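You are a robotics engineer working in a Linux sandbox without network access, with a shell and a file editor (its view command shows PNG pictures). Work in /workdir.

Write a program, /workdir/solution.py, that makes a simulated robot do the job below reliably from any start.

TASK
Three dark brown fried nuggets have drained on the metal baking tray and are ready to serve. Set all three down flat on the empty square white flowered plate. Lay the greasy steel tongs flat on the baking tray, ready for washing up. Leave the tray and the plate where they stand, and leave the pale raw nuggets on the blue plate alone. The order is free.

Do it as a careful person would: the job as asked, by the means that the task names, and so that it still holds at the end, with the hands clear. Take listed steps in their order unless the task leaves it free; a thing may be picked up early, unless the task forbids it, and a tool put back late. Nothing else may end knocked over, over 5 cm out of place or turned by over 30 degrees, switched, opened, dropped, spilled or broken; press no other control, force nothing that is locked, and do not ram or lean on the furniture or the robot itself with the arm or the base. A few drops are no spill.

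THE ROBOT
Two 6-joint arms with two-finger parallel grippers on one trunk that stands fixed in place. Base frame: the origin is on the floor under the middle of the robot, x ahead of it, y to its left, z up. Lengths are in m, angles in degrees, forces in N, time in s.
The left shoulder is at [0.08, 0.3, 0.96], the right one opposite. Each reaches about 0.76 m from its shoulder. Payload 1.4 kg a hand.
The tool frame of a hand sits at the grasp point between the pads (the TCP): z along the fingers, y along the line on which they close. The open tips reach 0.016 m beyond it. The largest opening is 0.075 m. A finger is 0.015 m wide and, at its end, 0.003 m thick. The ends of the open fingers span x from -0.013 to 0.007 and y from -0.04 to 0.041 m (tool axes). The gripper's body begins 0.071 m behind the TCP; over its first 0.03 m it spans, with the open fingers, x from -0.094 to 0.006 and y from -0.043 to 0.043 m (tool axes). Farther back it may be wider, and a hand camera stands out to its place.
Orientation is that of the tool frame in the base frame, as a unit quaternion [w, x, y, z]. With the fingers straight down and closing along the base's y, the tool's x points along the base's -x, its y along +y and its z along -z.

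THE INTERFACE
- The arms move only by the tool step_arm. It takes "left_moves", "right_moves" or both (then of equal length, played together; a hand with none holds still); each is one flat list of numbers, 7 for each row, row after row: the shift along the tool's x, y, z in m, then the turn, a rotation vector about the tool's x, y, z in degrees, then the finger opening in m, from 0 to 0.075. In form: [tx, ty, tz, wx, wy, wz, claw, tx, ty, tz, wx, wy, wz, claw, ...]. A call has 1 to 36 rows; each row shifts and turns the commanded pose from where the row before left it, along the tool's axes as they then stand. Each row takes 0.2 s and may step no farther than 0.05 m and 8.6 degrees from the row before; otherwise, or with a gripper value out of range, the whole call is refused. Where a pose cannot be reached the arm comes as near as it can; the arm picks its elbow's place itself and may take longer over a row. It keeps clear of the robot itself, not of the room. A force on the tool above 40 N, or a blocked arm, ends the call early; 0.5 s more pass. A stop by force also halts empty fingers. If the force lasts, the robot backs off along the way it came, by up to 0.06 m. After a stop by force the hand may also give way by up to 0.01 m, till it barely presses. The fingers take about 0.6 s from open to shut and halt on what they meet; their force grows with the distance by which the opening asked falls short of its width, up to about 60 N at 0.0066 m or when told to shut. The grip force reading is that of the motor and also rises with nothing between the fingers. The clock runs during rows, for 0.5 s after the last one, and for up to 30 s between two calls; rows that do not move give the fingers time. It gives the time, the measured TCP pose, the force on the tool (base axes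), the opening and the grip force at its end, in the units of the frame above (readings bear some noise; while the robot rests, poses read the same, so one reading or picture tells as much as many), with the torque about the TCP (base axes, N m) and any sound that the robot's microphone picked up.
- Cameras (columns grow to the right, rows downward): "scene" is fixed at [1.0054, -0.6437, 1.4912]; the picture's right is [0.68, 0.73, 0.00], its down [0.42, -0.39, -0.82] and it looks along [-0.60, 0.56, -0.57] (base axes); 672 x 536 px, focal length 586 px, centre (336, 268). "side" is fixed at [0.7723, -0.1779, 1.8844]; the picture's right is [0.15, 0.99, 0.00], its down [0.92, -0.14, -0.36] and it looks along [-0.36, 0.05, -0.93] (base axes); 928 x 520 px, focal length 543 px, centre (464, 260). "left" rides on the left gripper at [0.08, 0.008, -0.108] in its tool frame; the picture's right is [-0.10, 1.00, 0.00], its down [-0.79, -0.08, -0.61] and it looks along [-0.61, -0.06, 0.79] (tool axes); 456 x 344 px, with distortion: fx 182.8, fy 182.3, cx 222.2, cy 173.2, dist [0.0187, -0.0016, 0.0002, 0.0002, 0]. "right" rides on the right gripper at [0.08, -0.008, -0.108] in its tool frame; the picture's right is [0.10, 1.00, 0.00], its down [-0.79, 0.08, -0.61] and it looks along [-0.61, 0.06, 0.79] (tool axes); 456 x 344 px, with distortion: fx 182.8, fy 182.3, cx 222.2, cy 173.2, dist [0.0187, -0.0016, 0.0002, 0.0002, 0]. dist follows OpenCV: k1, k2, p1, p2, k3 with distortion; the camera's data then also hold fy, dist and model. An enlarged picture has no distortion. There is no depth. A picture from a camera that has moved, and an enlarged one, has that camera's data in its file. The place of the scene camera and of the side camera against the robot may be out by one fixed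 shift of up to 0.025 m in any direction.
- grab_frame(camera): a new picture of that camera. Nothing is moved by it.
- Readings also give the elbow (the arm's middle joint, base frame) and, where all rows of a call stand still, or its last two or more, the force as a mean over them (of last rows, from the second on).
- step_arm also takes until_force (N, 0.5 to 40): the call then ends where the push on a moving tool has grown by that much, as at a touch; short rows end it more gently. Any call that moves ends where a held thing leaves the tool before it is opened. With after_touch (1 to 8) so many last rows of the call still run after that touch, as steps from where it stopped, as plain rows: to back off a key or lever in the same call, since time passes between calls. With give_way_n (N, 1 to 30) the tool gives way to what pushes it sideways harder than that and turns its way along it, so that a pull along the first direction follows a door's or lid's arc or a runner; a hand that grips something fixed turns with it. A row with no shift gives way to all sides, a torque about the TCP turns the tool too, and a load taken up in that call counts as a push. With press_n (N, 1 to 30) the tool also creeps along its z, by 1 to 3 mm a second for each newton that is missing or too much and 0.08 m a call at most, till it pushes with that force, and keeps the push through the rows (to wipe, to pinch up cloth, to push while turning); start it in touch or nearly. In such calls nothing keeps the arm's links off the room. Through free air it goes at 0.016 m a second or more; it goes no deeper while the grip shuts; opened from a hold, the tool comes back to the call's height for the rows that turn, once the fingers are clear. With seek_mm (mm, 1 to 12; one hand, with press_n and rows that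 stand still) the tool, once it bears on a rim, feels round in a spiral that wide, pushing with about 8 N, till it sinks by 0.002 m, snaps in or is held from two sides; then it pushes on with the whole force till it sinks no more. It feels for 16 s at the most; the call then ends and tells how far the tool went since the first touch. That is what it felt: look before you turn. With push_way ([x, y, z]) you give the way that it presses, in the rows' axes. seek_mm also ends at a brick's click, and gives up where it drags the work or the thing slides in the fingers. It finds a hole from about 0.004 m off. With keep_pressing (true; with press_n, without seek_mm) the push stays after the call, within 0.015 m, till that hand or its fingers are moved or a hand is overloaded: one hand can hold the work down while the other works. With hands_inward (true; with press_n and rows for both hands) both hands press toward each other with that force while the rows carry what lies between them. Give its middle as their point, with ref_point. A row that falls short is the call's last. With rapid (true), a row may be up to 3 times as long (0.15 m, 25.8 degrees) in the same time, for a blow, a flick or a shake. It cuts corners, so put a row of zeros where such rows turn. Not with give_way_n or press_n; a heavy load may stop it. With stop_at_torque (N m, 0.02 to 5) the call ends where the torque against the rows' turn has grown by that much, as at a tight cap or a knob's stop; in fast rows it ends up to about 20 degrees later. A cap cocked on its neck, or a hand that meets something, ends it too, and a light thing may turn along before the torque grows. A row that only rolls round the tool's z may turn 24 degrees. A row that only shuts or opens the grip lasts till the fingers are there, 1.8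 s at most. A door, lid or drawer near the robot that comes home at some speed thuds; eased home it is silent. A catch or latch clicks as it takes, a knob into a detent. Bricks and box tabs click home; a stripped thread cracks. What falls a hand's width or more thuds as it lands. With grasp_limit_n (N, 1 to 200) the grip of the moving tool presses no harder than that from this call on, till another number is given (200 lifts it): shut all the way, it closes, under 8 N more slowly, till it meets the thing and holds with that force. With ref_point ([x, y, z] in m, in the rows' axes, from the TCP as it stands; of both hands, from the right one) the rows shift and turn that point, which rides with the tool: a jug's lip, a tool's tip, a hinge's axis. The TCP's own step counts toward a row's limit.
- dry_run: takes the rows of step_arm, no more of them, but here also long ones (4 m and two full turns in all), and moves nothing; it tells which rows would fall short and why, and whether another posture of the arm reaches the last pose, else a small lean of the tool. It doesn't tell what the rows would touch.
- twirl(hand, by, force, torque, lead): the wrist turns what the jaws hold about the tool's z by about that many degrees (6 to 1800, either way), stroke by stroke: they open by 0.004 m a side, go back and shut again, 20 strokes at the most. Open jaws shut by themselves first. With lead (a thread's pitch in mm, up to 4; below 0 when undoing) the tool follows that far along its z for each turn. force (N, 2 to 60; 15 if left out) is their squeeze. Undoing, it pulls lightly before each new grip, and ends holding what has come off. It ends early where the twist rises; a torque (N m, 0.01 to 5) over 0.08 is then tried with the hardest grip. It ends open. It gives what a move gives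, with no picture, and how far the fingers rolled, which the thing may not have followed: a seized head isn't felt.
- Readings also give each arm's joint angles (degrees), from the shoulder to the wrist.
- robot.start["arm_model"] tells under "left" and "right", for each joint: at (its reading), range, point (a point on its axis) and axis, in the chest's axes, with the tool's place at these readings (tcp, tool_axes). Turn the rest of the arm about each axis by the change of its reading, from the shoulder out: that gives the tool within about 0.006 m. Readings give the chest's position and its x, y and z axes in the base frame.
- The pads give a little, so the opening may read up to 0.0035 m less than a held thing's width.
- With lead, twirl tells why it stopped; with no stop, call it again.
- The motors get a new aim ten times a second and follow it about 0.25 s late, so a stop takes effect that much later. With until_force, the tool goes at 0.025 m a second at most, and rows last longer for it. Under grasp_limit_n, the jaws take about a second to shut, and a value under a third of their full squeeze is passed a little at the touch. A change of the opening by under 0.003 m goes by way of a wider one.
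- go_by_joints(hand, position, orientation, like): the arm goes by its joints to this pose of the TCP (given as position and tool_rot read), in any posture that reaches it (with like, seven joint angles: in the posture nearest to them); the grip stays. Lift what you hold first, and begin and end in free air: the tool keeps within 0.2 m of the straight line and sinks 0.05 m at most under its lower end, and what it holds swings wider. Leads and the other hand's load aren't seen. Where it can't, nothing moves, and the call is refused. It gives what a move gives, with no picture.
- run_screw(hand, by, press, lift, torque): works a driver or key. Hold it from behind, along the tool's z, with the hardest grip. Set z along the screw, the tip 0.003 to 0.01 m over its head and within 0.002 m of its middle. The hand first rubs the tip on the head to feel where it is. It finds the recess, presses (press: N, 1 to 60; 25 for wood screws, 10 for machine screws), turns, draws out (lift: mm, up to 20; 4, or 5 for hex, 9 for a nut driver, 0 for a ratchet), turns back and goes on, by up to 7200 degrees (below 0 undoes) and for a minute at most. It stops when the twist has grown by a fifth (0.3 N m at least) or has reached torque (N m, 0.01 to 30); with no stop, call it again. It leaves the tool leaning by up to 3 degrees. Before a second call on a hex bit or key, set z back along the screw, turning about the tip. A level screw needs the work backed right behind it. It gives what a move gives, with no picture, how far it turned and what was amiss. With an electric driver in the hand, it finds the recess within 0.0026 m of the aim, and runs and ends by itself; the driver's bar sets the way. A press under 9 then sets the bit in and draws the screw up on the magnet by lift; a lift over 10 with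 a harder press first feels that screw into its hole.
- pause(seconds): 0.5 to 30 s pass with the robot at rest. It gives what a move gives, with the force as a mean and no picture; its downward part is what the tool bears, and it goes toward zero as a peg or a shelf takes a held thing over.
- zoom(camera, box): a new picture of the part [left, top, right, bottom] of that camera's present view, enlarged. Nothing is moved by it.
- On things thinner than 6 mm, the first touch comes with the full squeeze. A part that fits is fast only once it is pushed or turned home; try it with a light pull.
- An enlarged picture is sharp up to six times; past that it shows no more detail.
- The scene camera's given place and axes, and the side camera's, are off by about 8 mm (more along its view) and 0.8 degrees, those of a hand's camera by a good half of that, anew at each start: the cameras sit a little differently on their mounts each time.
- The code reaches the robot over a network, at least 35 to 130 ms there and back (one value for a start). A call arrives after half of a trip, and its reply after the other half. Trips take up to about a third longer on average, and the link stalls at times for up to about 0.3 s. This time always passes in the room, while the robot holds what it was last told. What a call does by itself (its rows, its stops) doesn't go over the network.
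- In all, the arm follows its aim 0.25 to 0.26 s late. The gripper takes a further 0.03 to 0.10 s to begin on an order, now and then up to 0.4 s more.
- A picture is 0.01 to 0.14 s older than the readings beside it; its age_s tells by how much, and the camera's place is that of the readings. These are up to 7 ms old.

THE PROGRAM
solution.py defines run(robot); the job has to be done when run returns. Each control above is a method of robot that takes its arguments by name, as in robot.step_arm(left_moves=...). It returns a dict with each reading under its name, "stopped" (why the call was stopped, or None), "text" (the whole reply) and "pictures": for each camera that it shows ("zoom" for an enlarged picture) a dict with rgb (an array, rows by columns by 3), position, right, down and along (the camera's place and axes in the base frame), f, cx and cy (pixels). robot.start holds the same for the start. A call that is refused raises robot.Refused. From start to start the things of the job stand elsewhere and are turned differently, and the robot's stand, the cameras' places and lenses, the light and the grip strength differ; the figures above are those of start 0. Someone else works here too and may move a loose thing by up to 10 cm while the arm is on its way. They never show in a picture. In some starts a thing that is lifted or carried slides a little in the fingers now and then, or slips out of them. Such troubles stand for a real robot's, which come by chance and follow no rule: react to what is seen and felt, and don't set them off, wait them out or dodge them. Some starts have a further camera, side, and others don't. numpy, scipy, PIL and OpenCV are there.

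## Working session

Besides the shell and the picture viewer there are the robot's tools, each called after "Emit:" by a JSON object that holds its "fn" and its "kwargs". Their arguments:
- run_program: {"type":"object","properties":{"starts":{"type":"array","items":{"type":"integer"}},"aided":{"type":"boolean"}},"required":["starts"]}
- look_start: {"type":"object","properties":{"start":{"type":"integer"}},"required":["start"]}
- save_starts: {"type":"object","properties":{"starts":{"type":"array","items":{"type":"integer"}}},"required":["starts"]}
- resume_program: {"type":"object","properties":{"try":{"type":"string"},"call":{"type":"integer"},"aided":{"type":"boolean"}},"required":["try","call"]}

Start 0 reads:
time_s: 0.0
left_position: [0.3055, 0.298, 1.0328]
left_tool_rot: [0.0, 0.004, 1.0, -0.003]
left_force: [0.6, 0.7, 1.2]
left_ft_torque: [0.02, 0.0, 0.03]
left_grip_width: 0.0752
left_grip_force: 0.1
left_joint angles: [0.3, 4.9, 0.0, 87.5, 87.7, 89.6, -0.3]
left_elbow: [0.1032, 0.2999, 1.223]
right_position: [0.2377, -0.4611, 1.0346]
right_tool_rot: [0.003, 0.003, 1.0, 0.001]
right_force: [0.0, 0.0, -0.2]
right_ft_torque: [0.0, -0.02, 0.01]
right_grip_width: 0.075
right_grip_force: 0.1
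right_joint angles: [-36.2, 1.4, 0.0, 90.8, 87.6, 89.7, -35.9]
right_elbow: [0.0806, -0.3141, 1.2234]
chest position: [-0.0001, 0.0, 0.9602]
chest axes: [[1.0, 0.0, 0.0], [0.0, 1.0, 0.0], [0.0, 0.0, 1.0]]
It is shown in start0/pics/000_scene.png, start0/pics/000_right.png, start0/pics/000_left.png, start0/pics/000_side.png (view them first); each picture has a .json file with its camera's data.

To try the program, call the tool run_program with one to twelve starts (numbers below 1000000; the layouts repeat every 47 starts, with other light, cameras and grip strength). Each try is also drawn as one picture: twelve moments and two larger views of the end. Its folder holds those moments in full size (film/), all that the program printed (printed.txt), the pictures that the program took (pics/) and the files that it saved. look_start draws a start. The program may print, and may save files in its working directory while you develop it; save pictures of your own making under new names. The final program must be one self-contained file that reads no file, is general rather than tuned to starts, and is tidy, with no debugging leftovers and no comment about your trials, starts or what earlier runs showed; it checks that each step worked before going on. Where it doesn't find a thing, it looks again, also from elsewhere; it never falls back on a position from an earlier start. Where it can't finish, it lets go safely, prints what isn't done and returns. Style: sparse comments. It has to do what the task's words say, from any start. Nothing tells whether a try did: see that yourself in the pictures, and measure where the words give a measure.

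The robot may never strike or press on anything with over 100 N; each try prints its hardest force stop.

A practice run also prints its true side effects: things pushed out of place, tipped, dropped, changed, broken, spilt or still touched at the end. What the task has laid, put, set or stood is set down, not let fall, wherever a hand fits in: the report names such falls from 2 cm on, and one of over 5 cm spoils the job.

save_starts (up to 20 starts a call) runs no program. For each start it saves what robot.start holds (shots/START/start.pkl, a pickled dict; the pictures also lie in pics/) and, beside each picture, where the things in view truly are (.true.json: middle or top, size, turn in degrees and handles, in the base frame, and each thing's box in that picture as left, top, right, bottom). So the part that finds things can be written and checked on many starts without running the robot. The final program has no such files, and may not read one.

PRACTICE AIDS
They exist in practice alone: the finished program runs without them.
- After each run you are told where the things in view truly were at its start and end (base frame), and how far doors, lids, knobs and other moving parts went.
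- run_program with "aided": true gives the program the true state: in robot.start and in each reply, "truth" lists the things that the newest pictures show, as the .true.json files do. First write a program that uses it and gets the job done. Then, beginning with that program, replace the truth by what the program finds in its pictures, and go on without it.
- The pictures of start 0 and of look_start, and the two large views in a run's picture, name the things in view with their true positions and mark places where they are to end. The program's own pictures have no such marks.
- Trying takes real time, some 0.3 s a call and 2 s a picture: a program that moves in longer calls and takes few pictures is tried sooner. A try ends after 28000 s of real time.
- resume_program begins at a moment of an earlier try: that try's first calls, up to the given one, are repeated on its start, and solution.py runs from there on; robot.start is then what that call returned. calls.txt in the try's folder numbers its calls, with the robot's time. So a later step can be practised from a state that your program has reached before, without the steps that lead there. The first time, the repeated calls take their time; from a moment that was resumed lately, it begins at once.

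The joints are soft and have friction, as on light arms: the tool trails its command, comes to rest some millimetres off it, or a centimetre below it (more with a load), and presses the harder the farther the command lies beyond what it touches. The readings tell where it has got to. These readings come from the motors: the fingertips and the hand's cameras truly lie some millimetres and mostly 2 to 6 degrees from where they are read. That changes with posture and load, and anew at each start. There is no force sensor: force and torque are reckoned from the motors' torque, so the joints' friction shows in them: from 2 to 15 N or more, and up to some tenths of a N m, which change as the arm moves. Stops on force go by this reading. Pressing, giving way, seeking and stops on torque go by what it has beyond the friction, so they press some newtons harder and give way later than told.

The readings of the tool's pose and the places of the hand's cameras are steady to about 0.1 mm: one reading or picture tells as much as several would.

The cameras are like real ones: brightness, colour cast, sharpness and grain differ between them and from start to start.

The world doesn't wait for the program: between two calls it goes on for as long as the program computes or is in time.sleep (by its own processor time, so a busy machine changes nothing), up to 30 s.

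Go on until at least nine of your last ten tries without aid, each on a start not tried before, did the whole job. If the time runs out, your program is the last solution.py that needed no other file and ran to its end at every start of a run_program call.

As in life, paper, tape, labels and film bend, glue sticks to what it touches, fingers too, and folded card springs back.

```bash
cd /workdir; ls -laR . | head -50; nproc; free -g; python3 -c "import sys,numpy,scipy,cv2,PIL;print(sys.version,numpy.__version__,scipy.__version__,cv2.__version__,PIL.__version__)"; cat start0/pics/*.json; pip list 2>/dev/null
```

```text
.:
total 16
drwxr-xr-x  4 agent agent 4096 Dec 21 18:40 .
drwxr-xr-x 22 root  root  4096 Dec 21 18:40 ..
drwxr-xr-x  2 agent agent 4096 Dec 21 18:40 pics
drwxr-xr-x  3 agent agent 4096 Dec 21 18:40 start0

./pics:
total 8
drwxr-xr-x 2 agent agent 4096 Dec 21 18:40 .
drwxr-xr-x 4 agent agent 4096 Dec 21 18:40 ..

./start0:
total 12
drwxr-xr-x 3 agent agent 4096 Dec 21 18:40 .
drwxr-xr-x 4 agent agent 4096 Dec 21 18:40 ..
drwxr-xr-x 2 agent agent 4096 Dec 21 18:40 pics

./start0/pics:
total 1672
drwxr-xr-x 2 agent agent   4096 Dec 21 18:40 .
drwxr-xr-x 3 agent agent   4096 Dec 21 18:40 ..
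-rw-r--r-- 1 agent agent    278 Jan  1  1970 000_left.json
-rw-r--r-- 1 agent agent 203128 Jan  1  1970 000_left.png
-rw-r--r-- 1 agent agent    277 Jan  1  1970 000_right.json
-rw-r--r-- 1 agent agent 200266 Jan  1  1970 000_right.png
-rw-r--r-- 1 agent agent    197 Jan  1  1970 000_scene.json
-rw-r--r-- 1 agent agent 546225 Jan  1  1970 000_scene.png
-rw-r--r-- 1 agent agent    198 Jan  1  1970 000_side.json
-rw-r--r-- 1 agent agent 731715 Jan  1  1970 000_side.png
2
               total        used        free      shared  buff/cache   available
Mem:               3           0           3           0           0           3
Swap:              0           0           0
3.13.15 (main, Aug  5 2026, 12:25:43) [GCC 15.3.0] 2.3.5 1.16.1 4.12.0 12.3.0
{"position": [0.2256, 0.3061, 1.1409], "right": [0.1073, 0.9942, -0.0066], "down": [0.7865, -0.0807, 0.6123], "along": [0.6082, -0.0709, -0.7906], "f": 182.8, "cx": 222.2, "cy": 173.2, "fy": 182.3, "dist": [0.0187, -0.0016, 0.0002, 0.0002, 0], "model": "radial", "age_s": 0.041}{"position": [0.1571, -0.4682, 1.1423], "right": [-0.0921, 0.9957, 0.0004], "down": [0.7838, 0.0723, 0.6168], "along": [0.6141, 0.0571, -0.7871], "f": 182.8, "cx": 222.2, "cy": 173.2, "fy": 182.3, "dist": [0.0187, -0.0016, 0.0002, 0.0002, 0], "model": "radial", "age_s": 0.026}{"position": [1.0054, -0.6437, 1.4912], "right": [0.6842, 0.7293, 0.0], "down": [0.4158, -0.3901, -0.8216], "along": [-0.5992, 0.5621, -0.5701], "f": 586.1, "cx": 336.0, "cy": 268.0, "age_s": 0.12}{"position": [0.7723, -0.1779, 1.8844], "right": [0.1511, 0.9885, 0.0], "down": [0.9212, -0.1408, -0.3628], "along": [-0.3586, 0.0548, -0.9319], "f": 542.6, "cx": 464.0, "cy": 260.0, "age_s": 0.103}
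```

View /workdir/start0/pics/000_scene.png

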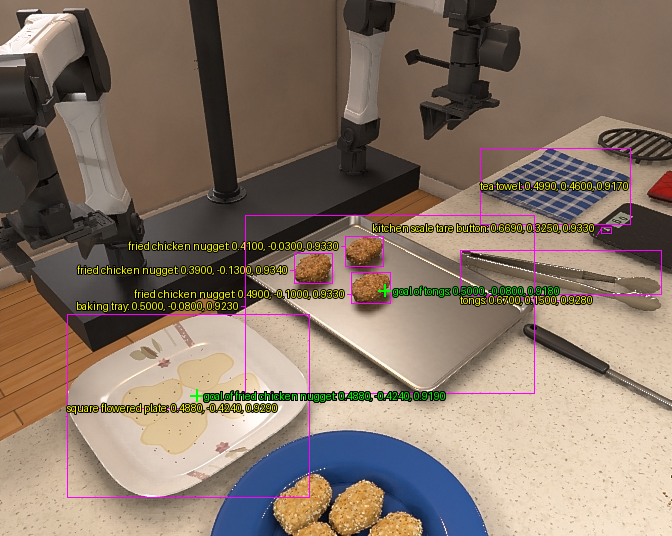

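View /workdir/start0/pics/000_right.png

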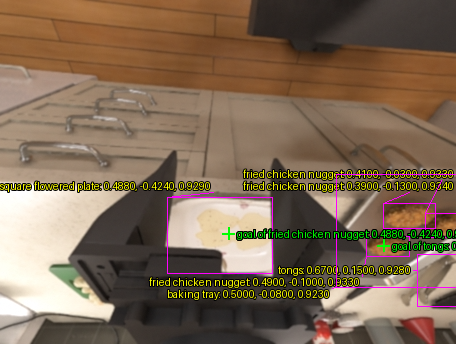

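View /workdir/start0/pics/000_left.png

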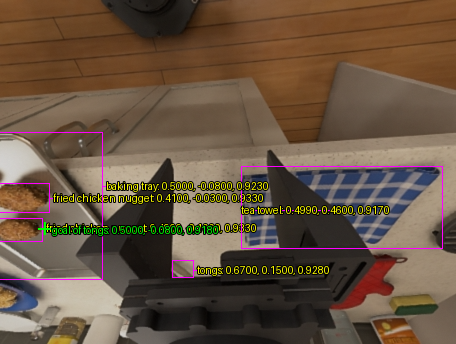

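View /workdir/start0/pics/000_side.png

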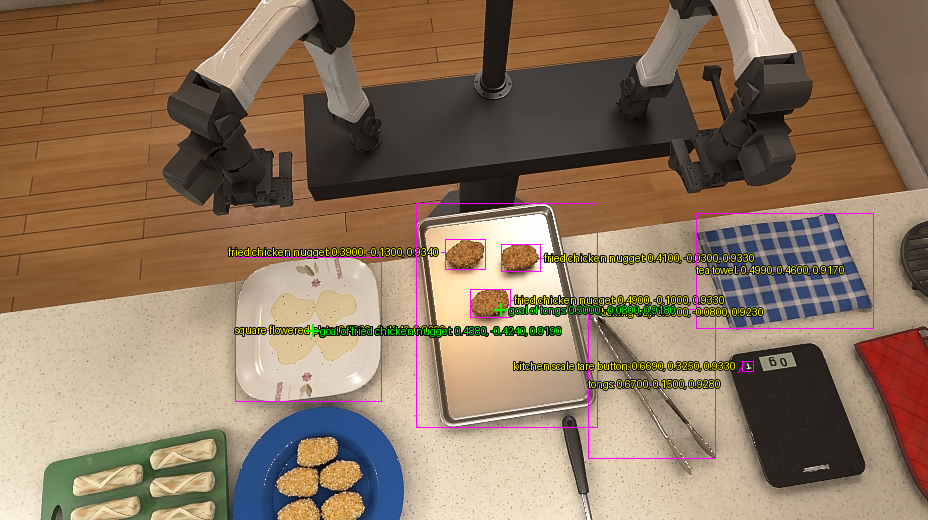

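Emit:
{"fn": "save_starts", "kwargs": {"starts": [0,1,2,3,4,5,6,7,8,9,10,11,12,13,14,15,16,17,18,19]}}

```text
shots/0: start.pkl, pics/000_scene.true.json, pics/000_right.true.json, pics/000_left.true.json, pics/000_side.true.json
shots/1: start.pkl, pics/000_scene.true.json, pics/000_right.true.json, pics/000_left.true.json, pics/000_side.true.json
shots/2: start.pkl, pics/000_scene.true.json, pics/000_right.true.json, pics/000_left.true.json, pics/000_side.true.json
shots/3: start.pkl, pics/000_scene.true.json, pics/000_right.true.json, pics/000_left.true.json, pics/000_side.true.json
shots/4: start.pkl, pics/000_scene.true.json, pics/000_right.true.json, pics/000_left.true.json, pics/000_side.true.json
shots/5: start.pkl, pics/000_scene.true.json, pics/000_right.true.json, pics/000_left.true.json, pics/000_side.true.json
shots/6: start.pkl, pics/000_scene.true.json, pics/000_right.true.json, pics/000_left.true.json, pics/000_side.true.json
shots/7: start.pkl, pics/000_scene.true.json, pics/000_right.true.json, pics/000_left.true.json, pics/000_side.true.json
shots/8: start.pkl, pics/000_scene.true.json, pics/000_right.true.json, pics/000_left.true.json, pics/000_side.true.json
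shots/9: start.pkl, pics/000_scene.true.json, pics/000_right.true.json, pics/000_left.true.json, pics/000_side.true.json
shots/10: start.pkl, pics/000_scene.true.json, pics/000_right.true.json, pics/000_left.true.json, pics/000_side.true.json
shots/11: start.pkl, pics/000_scene.true.json, pics/000_right.true.json, pics/000_left.true.json, pics/000_side.true.json
shots/12: start.pkl, pics/000_scene.true.json, pics/000_right.true.json, pics/000_left.true.json, pics/000_side.true.json
shots/13: start.pkl, pics/000_scene.true.json, pics/000_right.true.json, pics/000_left.true.json, pics/000_side.true.json
shots/14: start.pkl, pics/000_scene.true.json, pics/000_right.true.json, pics/000_left.true.json, pics/000_side.true.json
shots/15: start.pkl, pics/000_scene.true.json, pics/000_right.true.json, pics/000_left.true.json, pics/000_side.true.json
shots/16: start.pkl, pics/000_scene.true.json, pics/000_right.true.json, pics/000_left.true.json, pics/000_side.true.json
shots/17: start.pkl, pics/000_scene.true.json, pics/000_right.true.json, pics/000_left.true.json, pics/000_side.true.json
shots/18: start.pkl, pics/000_scene.true.json, pics/000_right.true.json, pics/000_left.true.json, pics/000_side.true.json
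shots/19: start.pkl, pics/000_scene.true.json, pics/000_right.true.json, pics/000_left.true.json, pics/000_side.true.json
```

```bash
cd /workdir; ls -R shots/0; for f in shots/0/pics/*.true.json; do echo $f; cat $f; echo; done; python3 -c "
import pickle
d=pickle.load(open('shots/0/start.pkl','rb'))
for k,v in d.items():
    if k=='pictures':
        for c,p in v.items(): print(c,{a:(b.shape if hasattr(b,'shape') else b) for a,b in p.items()})
    else: print(k,repr(v))
"
```

```text
shots/0:
pics
start.pkl

shots/0/pics:
000_left.json
000_left.png
000_left.true.json
000_right.json
000_right.png
000_right.true.json
000_scene.json
000_scene.png
000_scene.true.json
000_side.json
000_side.png
000_side.true.json
shots/0/pics/000_left.true.json
{"time_s": 0.0, "things": [{"name": "fried chicken nugget", "centre": [0.39, -0.13, 0.934], "size": [0.077, 0.051, 0.032], "yaw": -90.0, "tilt": 0, "foot_top_z": [0.918, 0.95]}, {"name": "nugget plate", "top": [0.488, -0.424, 0.919], "size": [0.148, 0.148], "yaw": -2.0}, {"name": "fried chicken nugget", "centre": [0.41, -0.03, 0.933], "size": [0.07, 0.051, 0.03], "yaw": -90.0, "tilt": 0, "foot_top_z": [0.918, 0.948], "box": [-8, 183, 49, 212]}, {"name": "fried chicken nugget", "centre": [0.49, -0.1, 0.933], "size": [0.072, 0.052, 0.03], "yaw": -90.0, "tilt": 0, "foot_top_z": [0.918, 0.948], "box": [-5, 218, 42, 241]}, {"name": "tongs", "centre": [0.67, 0.15, 0.928], "size": [0.307, 0.036, 0.03], "yaw": 23.0, "tilt": 1, "foot_top_z": [0.91, 0.945], "handles": [[0.639, 0.126, 0.927]], "box": [172, 260, 193, 277]}, {"name": "baking sheet", "top": [0.5, -0.08, 0.918], "size": [0.355, 0.235], "yaw": 0.0}, {"name": "tea towel", "centre": [0.499, 0.46, 0.917], "corners": [[0.596, 0.325, 0.915], [0.597, 0.598, 0.915], [0.407, 0.596, 0.916],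 [0.404, 0.322, 0.915]], "top_z": 0.93, "box": [241, 166, 442, 248]}, {"name": "square flowered plate", "centre": [0.488, -0.424, 0.929], "size": [0.252, 0.252, 0.03], "yaw": -2.0, "tilt": 0, "foot_top_z": [0.914, 0.944]}, {"name": "kitchen scale tare button", "centre": [0.669, 0.325, 0.933], "handles": [[0.669, 0.325, 0.935]], "moves": "slides", "axis": [0.0, 0.0, -1.0], "now": -0.0, "shut_open": [0.0, 0.002]}, {"name": "baking tray", "centre": [0.5, -0.08, 0.923], "size": [0.39, 0.27, 0.018], "yaw": 0.0, "tilt": 0, "foot_top_z": [0.914, 0.932], "box": [-13, 132, 102, 279]}]}
shots/0/pics/000_right.true.json
{"time_s": 0.0, "things": [{"name": "fried chicken nugget", "centre": [0.39, -0.13, 0.934], "size": [0.077, 0.051, 0.032], "yaw": -90.0, "tilt": 0, "foot_top_z": [0.918, 0.95], "box": [383, 203, 435, 228]}, {"name": "nugget plate", "top": [0.488, -0.424, 0.919], "size": [0.148, 0.148], "yaw": -2.0}, {"name": "fried chicken nugget", "centre": [0.41, -0.03, 0.933], "size": [0.07, 0.051, 0.03], "yaw": -90.0, "tilt": 0, "foot_top_z": [0.918, 0.948], "box": [425, 213, 457, 237]}, {"name": "fried chicken nugget", "centre": [0.49, -0.1, 0.933], "size": [0.072, 0.052, 0.03], "yaw": -90.0, "tilt": 0, "foot_top_z": [0.918, 0.948], "box": [366, 236, 409, 256]}, {"name": "tongs", "centre": [0.67, 0.15, 0.928], "size": [0.307, 0.036, 0.03], "yaw": 23.0, "tilt": 1, "foot_top_z": [0.91, 0.945], "handles": [[0.639, 0.126, 0.927]], "box": [417, 254, 458, 306]}, {"name": "baking sheet", "top": [0.5, -0.08, 0.918], "size": [0.355, 0.235], "yaw": 0.0}, {"name": "tea towel", "centre": [0.499, 0.46, 0.917], "corners": [[0.596, 0.325, 0.915], [0.597, 0.598, 0.915], [0.407, 0.596, 0.916], [0.404, 0.322, 0.915]], "top_z": 0.93}, {"name": "square flowered plate", "centre": [0.488, -0.424, 0.929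], "size": [0.252, 0.252, 0.03], "yaw": -2.0, "tilt": 0, "foot_top_z": [0.914, 0.944], "box": [167, 197, 272, 273]}, {"name": "kitchen scale tare button", "centre": [0.669, 0.325, 0.933], "handles": [[0.669, 0.325, 0.935]], "moves": "slides", "axis": [0.0, 0.0, -1.0], "now": -0.0, "shut_open": [0.0, 0.002]}, {"name": "baking tray", "centre": [0.5, -0.08, 0.923], "size": [0.39, 0.27, 0.018], "yaw": 0.0, "tilt": 0, "foot_top_z": [0.914, 0.932], "box": [336, 174, 458, 287]}]}
shots/0/pics/000_scene.true.json
{"time_s": 0.0, "things": [{"name": "fried chicken nugget", "centre": [0.39, -0.13, 0.934], "size": [0.077, 0.051, 0.032], "yaw": -90.0, "tilt": 0, "foot_top_z": [0.918, 0.95], "box": [294, 253, 332, 283]}, {"name": "nugget plate", "top": [0.488, -0.424, 0.919], "size": [0.148, 0.148], "yaw": -2.0}, {"name": "fried chicken nugget", "centre": [0.41, -0.03, 0.933], "size": [0.07, 0.051, 0.03], "yaw": -90.0, "tilt": 0, "foot_top_z": [0.918, 0.948], "box": [345, 236, 383, 266]}, {"name": "fried chicken nugget", "centre": [0.49, -0.1, 0.933], "size": [0.072, 0.052, 0.03], "yaw": -90.0, "tilt": 0, "foot_top_z": [0.918, 0.948], "box": [351, 272, 390, 303]}, {"name": "tongs", "centre": [0.67, 0.15, 0.928], "size": [0.307, 0.036, 0.03], "yaw": 23.0, "tilt": 1, "foot_top_z": [0.91, 0.945], "handles": [[0.639, 0.126, 0.927]], "box": [460, 250, 661, 294]}, {"name": "baking sheet", "top": [0.5, -0.08, 0.918], "size": [0.355, 0.235], "yaw": 0.0}, {"name": "tea towel", "centre": [0.499, 0.46, 0.917], "corners": [[0.596, 0.325, 0.915], [0.597, 0.598, 0.915], [0.407, 0.596, 0.916], [0.404, 0.322, 0.915]], "top_z": 0.93, "box": [480, 148, 630, 224]}, {"name": "square flowered plate", "centre": [0.488, -0.424, 0.929], "size": [0.252, 0.252, 0.03], "yaw": -2.0, "tilt": 0, "foot_top_z": [0.914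, 0.944], "box": [67, 314, 309, 497]}, {"name": "kitchen scale tare button", "centre": [0.669, 0.325, 0.933], "handles": [[0.669, 0.325, 0.935]], "moves": "slides", "axis": [0.0, 0.0, -1.0], "now": -0.0, "shut_open": [0.0, 0.002], "box": [601, 227, 611, 233]}, {"name": "baking tray", "centre": [0.5, -0.08, 0.923], "size": [0.39, 0.27, 0.018], "yaw": 0.0, "tilt": 0, "foot_top_z": [0.914, 0.932], "box": [245, 215, 534, 393]}]}
shots/0/pics/000_side.true.json
{"time_s": 0.0, "things": [{"name": "fried chicken nugget", "centre": [0.39, -0.13, 0.934], "size": [0.077, 0.051, 0.032], "yaw": -90.0, "tilt": 0, "foot_top_z": [0.918, 0.95], "box": [445, 239, 485, 269]}, {"name": "nugget plate", "top": [0.488, -0.424, 0.919], "size": [0.148, 0.148], "yaw": -2.0}, {"name": "fried chicken nugget", "centre": [0.41, -0.03, 0.933], "size": [0.07, 0.051, 0.03], "yaw": -90.0, "tilt": 0, "foot_top_z": [0.918, 0.948], "box": [501, 244, 540, 271]}, {"name": "fried chicken nugget", "centre": [0.49, -0.1, 0.933], "size": [0.072, 0.052, 0.03], "yaw": -90.0, "tilt": 0, "foot_top_z": [0.918, 0.948], "box": [470, 289, 510, 317]}, {"name": "tongs", "centre": [0.67, 0.15, 0.928], "size": [0.307, 0.036, 0.03], "yaw": 23.0, "tilt": 1, "foot_top_z": [0.91, 0.945], "handles": [[0.639, 0.126, 0.927]], "box": [588, 309, 715, 458]}, {"name": "baking sheet", "top": [0.5, -0.08, 0.918], "size": [0.355, 0.235], "yaw": 0.0}, {"name": "tea towel", "centre": [0.499, 0.46, 0.917], "corners": [[0.596, 0.325, 0.915], [0.597, 0.598, 0.915], [0.407, 0.596, 0.916], [0.404, 0.322, 0.915]], "top_z": 0.93, "box": [696, 213, 873, 328]}, {"name": "square flowered plate", "centre": [0.488, -0.424, 0.929], "size": [0.252, 0.252, 0.03], "yaw": -2.0, "tilt": 0, "foot_top_z": [0.914, 0.944], "box": [235, 257, 381, 401]}, {"name":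 "kitchen scale tare button", "centre": [0.669, 0.325, 0.933], "handles": [[0.669, 0.325, 0.935]], "moves": "slides", "axis": [0.0, 0.0, -1.0], "now": -0.0, "shut_open": [0.0, 0.002], "box": [742, 361, 753, 371]}, {"name": "baking tray", "centre": [0.5, -0.08, 0.923], "size": [0.39, 0.27, 0.018], "yaw": 0.0, "tilt": 0, "foot_top_z": [0.914, 0.932], "box": [416, 203, 597, 427]}]}
stopped None
text 'time_s: 0.0\nleft_position: [0.3055, 0.298, 1.0328]\nleft_tool_rot: [0.0, 0.004, 1.0, -0.003]\nleft_force: [0.6, 0.7, 1.2]\nleft_ft_torque: [0.02, 0.0, 0.03]\nleft_grip_width: 0.0752\nleft_grip_force: 0.1\nleft_joint angles: [0.3, 4.9, 0.0, 87.5, 87.7, 89.6, -0.3]\nleft_elbow: [0.1032, 0.2999, 1.223]\nright_position: [0.2377, -0.4611, 1.0346]\nright_tool_rot: [0.003, 0.003, 1.0, 0.001]\nright_force: [0.0, 0.0, -0.2]\nright_ft_torque: [0.0, -0.02, 0.01]\nright_grip_width: 0.075\nright_grip_force: 0.1\nright_joint angles: [-36.2, 1.4, 0.0, 90.8, 87.6, 89.7, -35.9]\nright_elbow: [0.0806, -0.3141, 1.2234]\nchest position: [-0.0001, 0.0, 0.9602]\nchest axes: [[1.0, 0.0, 0.0], [0.0, 1.0, 0.0], [0.0, 0.0, 1.0]]'
time_s 0.0
left_position [0.3055, 0.298, 1.0328]
left_tool_rot [0.0, 0.004, 1.0, -0.003]
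left_force [0.6, 0.7, 1.2]
left_ft_torque [0.02, 0.0, 0.03]
left_grip_width 0.0752
left_grip_force 0.1
left_joint angles [0.3, 4.9, 0.0, 87.5, 87.7, 89.6, -0.3]
left_elbow [0.1032, 0.2999, 1.223]
right_position [0.2377, -0.4611, 1.0346]
right_tool_rot [0.003, 0.003, 1.0, 0.001]
right_force [0.0, 0.0, -0.2]
right_ft_torque [0.0, -0.02, 0.01]
right_grip_width 0.075
right_grip_force 0.1
right_joint angles [-36.2, 1.4, 0.0, 90.8, 87.6, 89.7, -35.9]
right_elbow [0.0806, -0.3141, 1.2234]
chest position [-0.0001, 0.0, 0.9602]
chest axes [[1.0, 0.0, 0.0], [0.0, 1.0, 0.0], [0.0, 0.0, 1.0]]
scene {'position': (3,), 'right': (3,), 'down': (3,), 'along': (3,), 'f': 586.1, 'cx': 336.0, 'cy': 268.0, 'age_s': 0.12, 'rgb': (536, 672, 3)}
right {'position': (3,), 'right': (3,), 'down': (3,), 'along': (3,), 'f': 182.8, 'cx': 222.2, 'cy': 173.2, 'fy': 182.3, 'dist': (5,), 'model': 'radial', 'age_s': 0.026, 'rgb': (344, 456, 3)}
left {'position': (3,), 'right': (3,), 'down': (3,), 'along': (3,), 'f': 182.8, 'cx': 222.2, 'cy': 173.2, 'fy': 182.3, 'dist': (5,), 'model': 'radial', 'age_s': 0.041, 'rgb': (344, 456, 3)}
side {'position': (3,), 'right': (3,), 'down': (3,), 'along': (3,), 'f': 542.6, 'cx': 464.0, 'cy': 260.0, 'age_s': 0.103, 'rgb': (520, 928, 3)}
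arm_model {'left': {'at': [0.28, 4.87, 0.0, 87.47, 87.67, 89.65, -0.26], 'range': [[-148.0, 173.0], [-88.0, 118.0], [0.0, 0.0], [2.0, 175.0], [-88.0, 88.0], [2.0, 178.0], [-118.0, 118.0]], 'point': [[0.06, 0.3, -0.0409], [0.08, 0.2999, 0.0], [0.08, 0.2999, 0.0], [0.1024, 0.2998, 0.263], [0.3497, 0.2985, 0.313], [0.3891, 0.2984, 0.239], [0.3496, 0.2983, 0.2037]], 'axis': [[0.0, 0.0, -1.0], [0.005, 1.0, 0.0], [0.0, 0.0, 0.0], [0.005, 1.0, 0.0], [0.005, 1.0, 0.0], [1.0, -0.005, -0.0002], [0.0002, 0.0061, 1.0]], 'slides': [False, False, False, False, False, False, False], 'tcp': [0.3056, 0.298, 0.0727], 'tool_axes': [[-1.0, 0.0096, 0.0002], [0.0096, 0.9999, -0.0061], [-0.0002, -0.0061, -1.0]]}, 'right': {'at': [-36.19, 1.35, 0.0, 90.76, 87.65, 89.73, -35.9], 'range': [[-148.0, 173.0], [-88.0, 118.0], [0.0, 0.0], [2.0, 175.0], [-88.0, 88.0], [2.0, 178.0], [-118.0, 118.0]], 'point': [[0.06, -0.3, -0.0409], [0.0762, -0.3118, 0.0], [0.0762, -0.3118, 0.0], [0.0812, -0.3155, 0.2639], [0.2806, -0.4614, 0.3149], [0.3127, -0.4849, 0.241], [0.281, -0.4615, 0.2056]], 'axis': [[0.0, 0.0, 1.0], [0.5905, 0.807, 0.0], [0.0, 0.0, 0.0], [0.5905, 0.807, 0.0], [0.5905, 0.807, 0.0], [-0.807, 0.5905, -0.0042], [0.0062, 0.0014, -1.0]], 'slides': [False, False, False, False, False, False, False], 'tcp': [0.2378, -0.4611, 0.0743], 'tool_axes': [[-1.0, 0.0052, -0.0062], [0.0052, 1.0, 0.0014], [0.0062, 0.0014, -1.0]]}}
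```

Emit:
{"fn": "save_starts", "kwargs": {"starts": [20,21,22,23,24,25,26,27,28,29,30,31,32,33,34,35,36,37,38,39]}}

```text
shots/20: start.pkl, pics/000_scene.true.json, pics/000_right.true.json, pics/000_left.true.json, pics/000_side.true.json
shots/21: start.pkl, pics/000_scene.true.json, pics/000_right.true.json, pics/000_left.true.json, pics/000_side.true.json
shots/22: start.pkl, pics/000_scene.true.json, pics/000_right.true.json, pics/000_left.true.json, pics/000_side.true.json
shots/23: start.pkl, pics/000_scene.true.json, pics/000_right.true.json, pics/000_left.true.json, pics/000_side.true.json
shots/24: start.pkl, pics/000_scene.true.json, pics/000_right.true.json, pics/000_left.true.json, pics/000_side.true.json
shots/25: start.pkl, pics/000_scene.true.json, pics/000_right.true.json, pics/000_left.true.json, pics/000_side.true.json
shots/26: start.pkl, pics/000_scene.true.json, pics/000_right.true.json, pics/000_left.true.json, pics/000_side.true.json
shots/27: start.pkl, pics/000_scene.true.json, pics/000_right.true.json, pics/000_left.true.json, pics/000_side.true.json
shots/28: start.pkl, pics/000_scene.true.json, pics/000_right.true.json, pics/000_left.true.json, pics/000_side.true.json
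shots/29: start.pkl, pics/000_scene.true.json, pics/000_right.true.json, pics/000_left.true.json, pics/000_side.true.json
shots/30: start.pkl, pics/000_scene.true.json, pics/000_right.true.json, pics/000_left.true.json, pics/000_side.true.json
shots/31: start.pkl, pics/000_scene.true.json, pics/000_right.true.json, pics/000_left.true.json, pics/000_side.true.json
shots/32: start.pkl, pics/000_scene.true.json, pics/000_right.true.json, pics/000_left.true.json, pics/000_side.true.json
shots/33: start.pkl, pics/000_scene.true.json, pics/000_right.true.json, pics/000_left.true.json, pics/000_side.true.json
shots/34: start.pkl, pics/000_scene.true.json, pics/000_right.true.json, pics/000_left.true.json, pics/000_side.true.json
shots/35: start.pkl, pics/000_scene.true.json, pics/000_right.true.json, pics/000_left.true.json, pics/000_side.true.json
shots/36: start.pkl, pics/000_scene.true.json, pics/000_right.true.json, pics/000_left.true.json, pics/000_side.true.json
shots/37: start.pkl, pics/000_scene.true.json, pics/000_right.true.json, pics/000_left.true.json, pics/000_side.true.json
shots/38: start.pkl, pics/000_scene.true.json, pics/000_right.true.json, pics/000_left.true.json, pics/000_side.true.json
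shots/39: start.pkl, pics/000_scene.true.json, pics/000_right.true.json, pics/000_left.true.json, pics/000_side.true.json
```

Emit:
{"fn": "save_starts", "kwargs": {"starts": [40,41,42,43,44,45,46,47,48,49,50,51,52,53,54,55,56,57,58,59]}}

```text
shots/40: start.pkl, pics/000_scene.true.json, pics/000_right.true.json, pics/000_left.true.json, pics/000_side.true.json
shots/41: start.pkl, pics/000_scene.true.json, pics/000_right.true.json, pics/000_left.true.json, pics/000_side.true.json
shots/42: start.pkl, pics/000_scene.true.json, pics/000_right.true.json, pics/000_left.true.json, pics/000_side.true.json
shots/43: start.pkl, pics/000_scene.true.json, pics/000_right.true.json, pics/000_left.true.json, pics/000_side.true.json
shots/44: start.pkl, pics/000_scene.true.json, pics/000_right.true.json, pics/000_left.true.json, pics/000_side.true.json
shots/45: start.pkl, pics/000_scene.true.json, pics/000_right.true.json, pics/000_left.true.json, pics/000_side.true.json
shots/46: start.pkl, pics/000_scene.true.json, pics/000_right.true.json, pics/000_left.true.json, pics/000_side.true.json
shots/47: start.pkl, pics/000_scene.true.json, pics/000_right.true.json, pics/000_left.true.json, pics/000_side.true.json
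shots/48: start.pkl, pics/000_scene.true.json, pics/000_right.true.json, pics/000_left.true.json, pics/000_side.true.json
shots/49: start.pkl, pics/000_scene.true.json, pics/000_right.true.json, pics/000_left.true.json, pics/000_side.true.json
shots/50: start.pkl, pics/000_scene.true.json, pics/000_right.true.json, pics/000_left.true.json, pics/000_side.true.json
shots/51: start.pkl, pics/000_scene.true.json, pics/000_right.true.json, pics/000_left.true.json, pics/000_side.true.json
shots/52: start.pkl, pics/000_scene.true.json, pics/000_right.true.json, pics/000_left.true.json, pics/000_side.true.json
shots/53: start.pkl, pics/000_scene.true.json, pics/000_right.true.json, pics/000_left.true.json, pics/000_side.true.json
shots/54: start.pkl, pics/000_scene.true.json, pics/000_right.true.json, pics/000_left.true.json, pics/000_side.true.json
shots/55: start.pkl, pics/000_scene.true.json, pics/000_right.true.json, pics/000_left.true.json, pics/000_side.true.json
shots/56: start.pkl, pics/000_scene.true.json, pics/000_right.true.json, pics/000_left.true.json, pics/000_side.true.json
shots/57: start.pkl, pics/000_scene.true.json, pics/000_right.true.json, pics/000_left.true.json, pics/000_side.true.json
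shots/58: start.pkl, pics/000_scene.true.json, pics/000_right.true.json, pics/000_left.true.json, pics/000_side.true.json
shots/59: start.pkl, pics/000_scene.true.json, pics/000_right.true.json, pics/000_left.true.json, pics/000_side.true.json
```

```bash
cd /workdir; mkdir -p dev view; cat > dev/common.py <<'EOF'
import pickle, json, glob, os, numpy as np, cv2
def load(s): return pickle.load(open(f'/workdir/shots/{s}/start.pkl','rb'))
def truth(s):
    out=[]
    t=json.load(open(f'/workdir/shots/{s}/pics/000_scene.true.json'))['things']
    return t
def get(t,n): return [x for x in t if x['name']==n]
def sheet(ims,cols,path,labels=None):
    h=max(i.shape[0] for i in ims); w=max(i.shape[1] for i in ims)
    rows=(len(ims)+cols-1)//cols
    S=np.zeros((rows*h,cols*w,3),np.uint8)
    for k,i in enumerate(ims):
        if i.ndim==2: i=np.dstack([i]*3)
        i=np.ascontiguousarray(i.copy())
        if labels is not None: cv2.putText(i,str(labels[k]),(4,18),0,0.6,(255,255,0),2)
        S[k//cols*h:k//cols*h+i.shape[0],k%cols*w:k%cols*w+i.shape[1]]=i
    cv2.imwrite(path,S[...,::-1])
EOF
cd dev; python3 -c "
from common import *
for s in range(60):
    d=load(s);t=truth(s)
    tr=get(t,'baking tray')[0];pl=get(t,'square flowered plate')[0];to=get(t,'tongs')[0]
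    print(s,'side' in d['pictures'],'cam',np.round(d['pictures']['scene']['position'],2),d['pictures']['scene']['rgb'].shape[:2],'tray',tr['centre'],tr['yaw'],'pl',pl['centre'][:2],pl['yaw'],'tongs',to['centre'][:2],to['yaw'],to['size'])
"

```

```text
0 True cam [ 1.01 -0.64  1.49] (536, 672) tray [0.5, -0.08, 0.923] 0.0 pl [0.488, -0.424] -2.0 tongs [0.67, 0.15] 23.0 [0.307, 0.036, 0.03]
1 True cam [0.93 0.31 1.72] (536, 672) tray [0.6, 0.02, 0.923] 0.0 pl [0.605, -0.26] -90.0 tongs [0.681, 0.227] 167.0 [0.307, 0.036, 0.03]
2 True cam [0.66 0.52 1.66] (536, 672) tray [0.55, -0.13, 0.923] 0.0 pl [0.555, -0.41] -90.0 tongs [0.565, 0.162] -163.0 [0.307, 0.036, 0.03]
3 True cam [ 0.08 -0.47  1.76] (536, 672) tray [0.6, -0.13, 0.923] 0.0 pl [0.583, -0.426] 88.0 tongs [0.608, 0.173] 171.0 [0.307, 0.036, 0.03]
4 True cam [ 0.04 -0.41  1.72] (536, 672) tray [0.6, -0.08, 0.923] 0.0 pl [0.578, -0.417] -82.0 tongs [0.66, 0.178] -24.0 [0.307, 0.036, 0.03]
5 True cam [ 0.09 -0.57  1.64] (536, 672) tray [0.6, -0.08, 0.923] 0.0 pl [0.605, -0.36] -90.0 tongs [0.623, 0.19] 177.0 [0.307, 0.036, 0.03]
6 True cam [1.08 0.46 1.51] (536, 672) tray [0.6, -0.08, 0.923] 0.0 pl [0.605, -0.36] -90.0 tongs [0.736, 0.198] -179.0 [0.307, 0.036, 0.03]
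7 True cam [0.69 0.5  1.71] (536, 672) tray [0.6, -0.08, 0.923] 0.0 pl [0.605, -0.36] -90.0 tongs [0.765, 0.13] 7.0 [0.307, 0.036, 0.03]
8 True cam [1.08 0.08 1.67] (536, 672) tray [0.6, -0.08, 0.923] 0.0 pl [0.605, -0.36] -90.0 tongs [0.612, 0.183] 7.0 [0.307, 0.036, 0.03]
9 True cam [ 0.32 -0.59  1.64] (536, 672) tray [0.6, -0.03, 0.923] 0.0 pl [0.605, -0.31] -90.0 tongs [0.692, 0.253] -15.0 [0.307, 0.036, 0.03]
10 True cam [0.68 0.62 1.57] (536, 672) tray [0.6, -0.13, 0.923] 0.0 pl [0.588, -0.415] -2.0 tongs [0.726, 0.08] -8.0 [0.307, 0.036, 0.03]
11 True cam [-0.06 -0.37  1.7 ] (536, 672) tray [0.5, -0.08, 0.923] 0.0 pl [0.505, -0.36] -90.0 tongs [0.643, 0.164] -180.0 [0.307, 0.036, 0.03]
12 True cam [ 0.2  -0.85  1.83] (536, 672) tray [0.6, 0.12, 0.923] 0.0 pl [0.605, -0.16] -90.0 tongs [0.729, 0.378] 1.0 [0.307, 0.036, 0.03]
13 True cam [ 0.9  -0.63  1.59] (536, 672) tray [0.6, -0.08, 0.923] 0.0 pl [0.605, -0.36] -90.0 tongs [0.685, 0.203] 163.0 [0.307, 0.036, 0.03]
14 True cam [0.92 0.53 1.64] (536, 672) tray [0.6, 0.12, 0.923] 0.0 pl [0.575, -0.179] 97.0 tongs [0.645, 0.353] 4.0 [0.307, 0.036, 0.03]
15 True cam [ 1.05 -0.14  1.78] (536, 672) tray [0.6, -0.08, 0.923] 0.0 pl [0.576, -0.445] -82.0 tongs [0.656, 0.198] 159.0 [0.307, 0.036, 0.03]
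16 True cam [ 0.86 -0.63  1.6 ] (536, 672) tray [0.5, -0.08, 0.923] 0.0 pl [0.476, -0.372] -92.0 tongs [0.622, 0.14] 4.0 [0.307, 0.036, 0.03]
17 True cam [ 0.27 -0.52  1.68] (536, 672) tray [0.6, -0.03, 0.923] 0.0 pl [0.605, -0.31] -90.0 tongs [0.677, 0.178] -180.0 [0.307, 0.036, 0.03]
18 True cam [1.01 0.22 1.72] (536, 672) tray [0.6, -0.08, 0.923] 0.0 pl [0.578, -0.399] 179.0 tongs [0.666, 0.193] 168.0 [0.307, 0.036, 0.03]
19 True cam [ 0.04 -0.56  2.01] (536, 672) tray [0.6, 0.12, 0.923] 0.0 pl [0.605, -0.16] -90.0 tongs [0.701, 0.378] -156.0 [0.307, 0.036, 0.03]
20 True cam [ 0.96 -0.51  1.65] (536, 672) tray [0.6, -0.08, 0.923] 0.0 pl [0.605, -0.36] -90.0 tongs [0.676, 0.229] 8.0 [0.307, 0.036, 0.03]
21 True cam [ 0.78 -0.72  1.52] (536, 672) tray [0.6, -0.03, 0.923] 0.0 pl [0.589, -0.309] -91.0 tongs [0.763, 0.185] -179.0 [0.307, 0.036, 0.03]
22 True cam [ 0.93 -0.6   1.5 ] (536, 672) tray [0.6, 0.02, 0.923] 0.0 pl [0.571, -0.273] -93.0 tongs [0.687, 0.289] -11.0 [0.307, 0.036, 0.03]
23 True cam [ 1.   -0.58  1.45] (536, 672) tray [0.6, 0.02, 0.923] 0.0 pl [0.605, -0.26] -90.0 tongs [0.687, 0.205] 1.0 [0.307, 0.036, 0.03]
24 True cam [0.97 0.69 1.5 ] (536, 672) tray [0.6, 0.12, 0.923] 0.0 pl [0.574, -0.19] -180.0 tongs [0.672, 0.351] 26.0 [0.307, 0.036, 0.03]
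25 True cam [ 0.85 -0.52  1.65] (536, 672) tray [0.6, 0.02, 0.923] 0.0 pl [0.605, -0.26] -90.0 tongs [0.701, 0.329] -9.0 [0.307, 0.036, 0.03]
26 True cam [ 0.83 -0.4   1.73] (536, 672) tray [0.6, 0.02, 0.923] 0.0 pl [0.605, -0.26] -90.0 tongs [0.681, 0.249] -164.0 [0.307, 0.036, 0.03]
27 True cam [0.77 0.45 1.67] (536, 672) tray [0.5, -0.08, 0.923] 0.0 pl [0.476, -0.419] -85.0 tongs [0.659, 0.2] 17.0 [0.307, 0.036, 0.03]
28 True cam [0.49 0.44 1.72] (536, 672) tray [0.6, 0.02, 0.923] 0.0 pl [0.573, -0.29] 177.0 tongs [0.595, 0.253] -173.0 [0.307, 0.036, 0.03]
29 True cam [ 0.82 -0.64  1.6 ] (536, 672) tray [0.6, 0.02, 0.923] 0.0 pl [0.577, -0.29] -87.0 tongs [0.686, 0.351] 0.0 [0.307, 0.036, 0.03]
30 True cam [0.94 0.63 1.93] (536, 672) tray [0.5, -0.08, 0.923] 0.0 pl [0.49, -0.359] -1.0 tongs [0.605, 0.229] 4.0 [0.307, 0.036, 0.03]
31 True cam [ 0.15 -0.42  1.72] (536, 672) tray [0.6, -0.03, 0.923] 0.0 pl [0.57, -0.338] -86.0 tongs [0.649, 0.143] 178.0 [0.307, 0.036, 0.03]
32 True cam [ 0.99 -0.73  1.53] (536, 672) tray [0.65, -0.13, 0.923] 0.0 pl [0.628, -0.419] -94.0 tongs [0.691, 0.178] 168.0 [0.307, 0.036, 0.03]
33 True cam [0.3  0.59 1.65] (536, 672) tray [0.6, 0.02, 0.923] 0.0 pl [0.605, -0.26] -90.0 tongs [0.702, 0.332] -7.0 [0.307, 0.036, 0.03]
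34 True cam [ 0.48 -0.73  1.59] (536, 672) tray [0.6, -0.08, 0.923] 0.0 pl [0.605, -0.36] -90.0 tongs [0.611, 0.194] 7.0 [0.307, 0.036, 0.03]
35 True cam [0.5  0.59 1.62] (536, 672) tray [0.6, -0.13, 0.923] 0.0 pl [0.605, -0.41] -90.0 tongs [0.778, 0.173] 179.0 [0.307, 0.036, 0.03]
36 True cam [0.72 0.58 1.59] (536, 672) tray [0.5, -0.08, 0.923] 0.0 pl [0.505, -0.36] -90.0 tongs [0.658, 0.213] -5.0 [0.307, 0.036, 0.03]
37 True cam [0.84 0.36 1.74] (536, 672) tray [0.6, -0.08, 0.923] 0.0 pl [0.605, -0.36] -90.0 tongs [0.692, 0.136] -16.0 [0.307, 0.036, 0.03]
38 True cam [0.91 0.49 1.67] (536, 672) tray [0.65, -0.13, 0.923] 0.0 pl [0.655, -0.41] -90.0 tongs [0.766, 0.139] 24.0 [0.307, 0.036, 0.03]
39 True cam [ 1.07 -0.02  1.72] (536, 672) tray [0.65, 0.07, 0.923] 0.0 pl [0.655, -0.21] -90.0 tongs [0.677, 0.306] 18.0 [0.307, 0.036, 0.03]
40 True cam [ 1.04 -0.57  1.73] (536, 672) tray [0.6, -0.18, 0.923] 0.0 pl [0.605, -0.46] -90.0 tongs [0.793, 0.063] -175.0 [0.307, 0.036, 0.03]
41 True cam [ 0.19 -0.54  1.73] (536, 672) tray [0.6, -0.08, 0.923] 0.0 pl [0.583, -0.408] 179.0 tongs [0.569, 0.182] 40.0 [0.307, 0.036, 0.03]
42 True cam [ 0.11 -0.62  2.08] (536, 672) tray [0.65, -0.13, 0.923] 0.0 pl [0.655, -0.41] -90.0 tongs [0.804, 0.079] -7.0 [0.307, 0.036, 0.03]
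43 True cam [ 0.96 -0.4   1.65] (536, 672) tray [0.6, -0.03, 0.923] 0.0 pl [0.605, -0.31] -90.0 tongs [0.642, 0.193] -178.0 [0.307, 0.036, 0.03]
44 True cam [-0.03 -0.4   1.72] (536, 672) tray [0.5, -0.08, 0.923] 0.0 pl [0.48, -0.363] -85.0 tongs [0.666, 0.145] -8.0 [0.307, 0.036, 0.03]
45 True cam [ 0.58 -0.75  1.49] (536, 672) tray [0.6, -0.03, 0.923] 0.0 pl [0.571, -0.321] 91.0 tongs [0.601, 0.197] -158.0 [0.307, 0.036, 0.03]
46 True cam [0.32 0.46 1.71] (536, 672) tray [0.6, 0.02, 0.923] 0.0 pl [0.605, -0.26] -90.0 tongs [0.629, 0.271] 14.0 [0.307, 0.036, 0.03]
47 True cam [0.48 0.45 1.74] (536, 672) tray [0.5, -0.08, 0.923] 0.0 pl [0.488, -0.424] -2.0 tongs [0.67, 0.15] 23.0 [0.307, 0.036, 0.03]
48 True cam [ 0.51 -0.57  1.68] (536, 672) tray [0.6, 0.02, 0.923] 0.0 pl [0.605, -0.26] -90.0 tongs [0.681, 0.227] 167.0 [0.307, 0.036, 0.03]
49 True cam [ 0.7  -0.61  1.73] (536, 672) tray [0.55, -0.13, 0.923] 0.0 pl [0.555, -0.41] -90.0 tongs [0.565, 0.162] -163.0 [0.307, 0.036, 0.03]
50 True cam [1.07 0.46 1.49] (536, 672) tray [0.6, -0.13, 0.923] 0.0 pl [0.583, -0.426] 88.0 tongs [0.608, 0.173] 171.0 [0.307, 0.036, 0.03]
51 True cam [ 0.53 -0.66  1.74] (536, 672) tray [0.6, -0.08, 0.923] 0.0 pl [0.578, -0.417] -82.0 tongs [0.66, 0.178] -24.0 [0.307, 0.036, 0.03]
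52 True cam [1.01 0.5  1.51] (536, 672) tray [0.6, -0.08, 0.923] 0.0 pl [0.605, -0.36] -90.0 tongs [0.623, 0.19] 177.0 [0.307, 0.036, 0.03]
53 True cam [0.73 0.6  1.57] (536, 672) tray [0.6, -0.08, 0.923] 0.0 pl [0.605, -0.36] -90.0 tongs [0.736, 0.198] -179.0 [0.307, 0.036, 0.03]
54 True cam [ 0.12 -0.45  1.69] (536, 672) tray [0.6, -0.08, 0.923] 0.0 pl [0.605, -0.36] -90.0 tongs [0.765, 0.13] 7.0 [0.307, 0.036, 0.03]
55 True cam [ 0.92 -0.44  1.71] (536, 672) tray [0.6, -0.08, 0.923] 0.0 pl [0.605, -0.36] -90.0 tongs [0.612, 0.183] 7.0 [0.307, 0.036, 0.03]
56 True cam [ 0.88 -0.57  1.59] (536, 672) tray [0.6, -0.03, 0.923] 0.0 pl [0.605, -0.31] -90.0 tongs [0.692, 0.253] -15.0 [0.307, 0.036, 0.03]
57 True cam [ 0.98 -0.58  1.67] (536, 672) tray [0.6, -0.13, 0.923] 0.0 pl [0.588, -0.415] -2.0 tongs [0.726, 0.08] -8.0 [0.307, 0.036, 0.03]
58 True cam [ 0.43 -0.69  1.69] (536, 672) tray [0.5, -0.08, 0.923] 0.0 pl [0.505, -0.36] -90.0 tongs [0.643, 0.164] -180.0 [0.307, 0.036, 0.03]
59 True cam [0.89 0.76 1.48] (536, 672) tray [0.6, 0.12, 0.923] 0.0 pl [0.605, -0.16] -90.0 tongs [0.729, 0.378] 1.0 [0.307, 0.036, 0.03]
```

```bash
cd /workdir/dev; python3 -c "
from common import *
for g in range(4):
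    ss=list(range(12*g,12*g+12))
    sheet([cv2.resize(load(s)['pictures']['scene']['rgb'],None,fx=.75,fy=.75,interpolation=cv2.INTER_AREA) for s in ss],4,f'../view/scene{g}.png',ss)
    sheet([cv2.resize(load(s)['pictures']['side']['rgb'],None,fx=.7,fy=.7,interpolation=cv2.INTER_AREA) for s in ss],3,f'../view/side{g}.png',ss)
for s in range(0,60):
    d=load(s);p=d['pictures']['side']
    print(s,np.round(p['position'],2),p['rgb'].shape[:2],p['f'],d['pictures']['scene']['f'],d['pictures']['left']['f'],d['pictures']['left']['rgb'].shape[:2],d['left_position'],d['right_position'])
" | head -30

```

```text
0 [ 0.77 -0.18  1.88] (520, 928) 542.6 586.1 182.8 (344, 456) [0.3055, 0.298, 1.0328] [0.2377, -0.4611, 1.0346]
1 [ 0.45 -0.01  1.89] (520, 928) 639.8 542.1 182.8 (344, 456) [0.3982, 0.3032, 0.8847] [0.3063, -0.3022, 0.8843]
2 [ 0.35 -0.22  1.92] (520, 928) 706.1 633.6 182.8 (344, 456) [0.3068, 0.2999, 0.8854] [0.2947, -0.3765, 0.8854]
3 [ 0.71 -0.16  1.94] (520, 928) 677.6 672.7 182.8 (344, 456) [0.3069, 0.2979, 0.885] [0.3055, -0.2996, 0.8843]
4 [0.43 0.01 1.92] (520, 928) 564.9 674.6 182.8 (344, 456) [0.398, 0.2984, 0.8854] [0.3067, -0.2998, 0.8843]
5 [ 0.68 -0.32  1.88] (520, 928) 567.6 687.8 182.8 (344, 456) [0.3082, 0.3001, 0.8851] [0.3064, -0.2988, 0.8845]
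6 [ 0.68 -0.33  1.87] (520, 928) 643.2 568.7 182.8 (344, 456) [0.394, 0.2997, 0.8918] [0.3032, -0.2984, 0.8844]
7 [ 0.6  -0.29  1.9 ] (520, 928) 575.5 656.9 182.8 (344, 456) [0.3975, 0.2976, 0.8848] [0.3037, -0.297, 0.8838]
8 [0.23 0.   1.86] (520, 928) 714.3 617.2 182.8 (344, 456) [0.3974, 0.2997, 0.8856] [0.3046, -0.2979, 0.8843]
9 [ 0.6  -0.04  1.89] (520, 928) 526.0 723.0 182.8 (344, 456) [0.3989, 0.3011, 0.8854] [0.3061, -0.2986, 0.884]
10 [0.73 0.04 1.92] (520, 928) 556.2 724.9 182.8 (344, 456) [0.3949, 0.3025, 0.8893] [0.3064, -0.3004, 0.8846]
11 [0.34 0.02 1.93] (520, 928) 685.2 673.0 182.8 (344, 456) [0.3061, 0.2992, 1.0337] [0.237, -0.4645, 1.0347]
12 [0.54 0.29 1.92] (520, 928) 594.7 736.3 182.8 (344, 456) [0.3064, 0.2986, 0.8851] [0.3068, -0.302, 0.8845]
13 [ 0.6  -0.12  1.91] (520, 928) 643.8 593.6 182.8 (344, 456) [0.3937, 0.2997, 0.8898] [0.305, -0.2999, 0.884]
14 [ 0.58 -0.27  1.86] (520, 928) 659.5 532.1 182.8 (344, 456) [0.3072, 0.2978, 0.885] [0.3057, -0.302, 0.8845]
15 [ 0.28 -0.19  1.91] (520, 928) 714.3 650.4 182.8 (344, 456) [0.397, 0.3001, 0.8853] [0.3068, -0.297, 0.8842]
16 [ 0.2  -0.04  1.87] (520, 928) 665.2 624.2 182.8 (344, 456) [0.2976, 0.2434, 1.034] [0.2366, -0.4642, 1.0347]
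17 [0.65 0.06 1.87] (520, 928) 544.0 736.3 182.8 (344, 456) [0.3983, 0.2983, 0.8863] [0.307, -0.2976, 0.8846]
18 [ 0.31 -0.46  2.2 ] (520, 928) 714.3 547.3 182.8 (344, 456) [0.3973, 0.301, 0.8851] [0.3066, -0.3004, 0.884]
19 [0.34 0.07 1.94] (520, 928) 677.2 736.3 182.8 (344, 456) [0.3058, 0.2977, 0.8857] [0.3068, -0.3004, 0.8849]
20 [0.2 0.1 2.2] (520, 928) 714.3 586.6 182.8 (344, 456) [0.3977, 0.2996, 0.8856] [0.3083, -0.3026, 0.8851]
21 [ 0.31 -0.07  1.86] (520, 928) 602.8 650.7 182.8 (344, 456) [0.3968, 0.2975, 0.8845] [0.3058, -0.2999, 0.884]
22 [ 0.39 -0.15  1.87] (520, 928) 562.5 633.1 182.8 (344, 456) [0.398, 0.3007, 0.8851] [0.3067, -0.3023, 0.8846]
23 [ 0.22 -0.03  1.82] (520, 928) 714.3 649.7 182.8 (344, 456) [0.3964, 0.3014, 0.8864] [0.3067, -0.2977, 0.8849]
24 [0.7  0.2  1.92] (520, 928) 521.7 676.9 182.8 (344, 456) [0.3057, 0.3002, 0.886] [0.3056, -0.3023, 0.8847]
25 [0.62 0.01 1.92] (520, 928) 553.3 620.4 182.8 (344, 456) [0.3991, 0.2996, 0.8853] [0.3076, -0.2979, 0.8849]
26 [0.65 0.19 1.86] (520, 928) 515.7 597.6 182.8 (344, 456) [0.3978, 0.3012, 0.8856] [0.3078, -0.2997, 0.8846]
27 [ 0.26 -0.01  1.9 ] (520, 928) 578.2 527.1 182.8 (344, 456) [0.3065, 0.2979, 1.0325] [0.2375, -0.4612, 1.0341]
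28 [ 0.51 -0.28  1.84] (520, 928) 589.5 572.8 182.8 (344, 456) [0.3982, 0.3015, 0.8854] [0.3061, -0.2982, 0.8844]
29 [0.67 0.01 1.93] (520, 928) 548.8 635.5 182.8 (344, 456) [0.3969, 0.3022, 0.8858] [0.3068, -0.3016, 0.8843]
```

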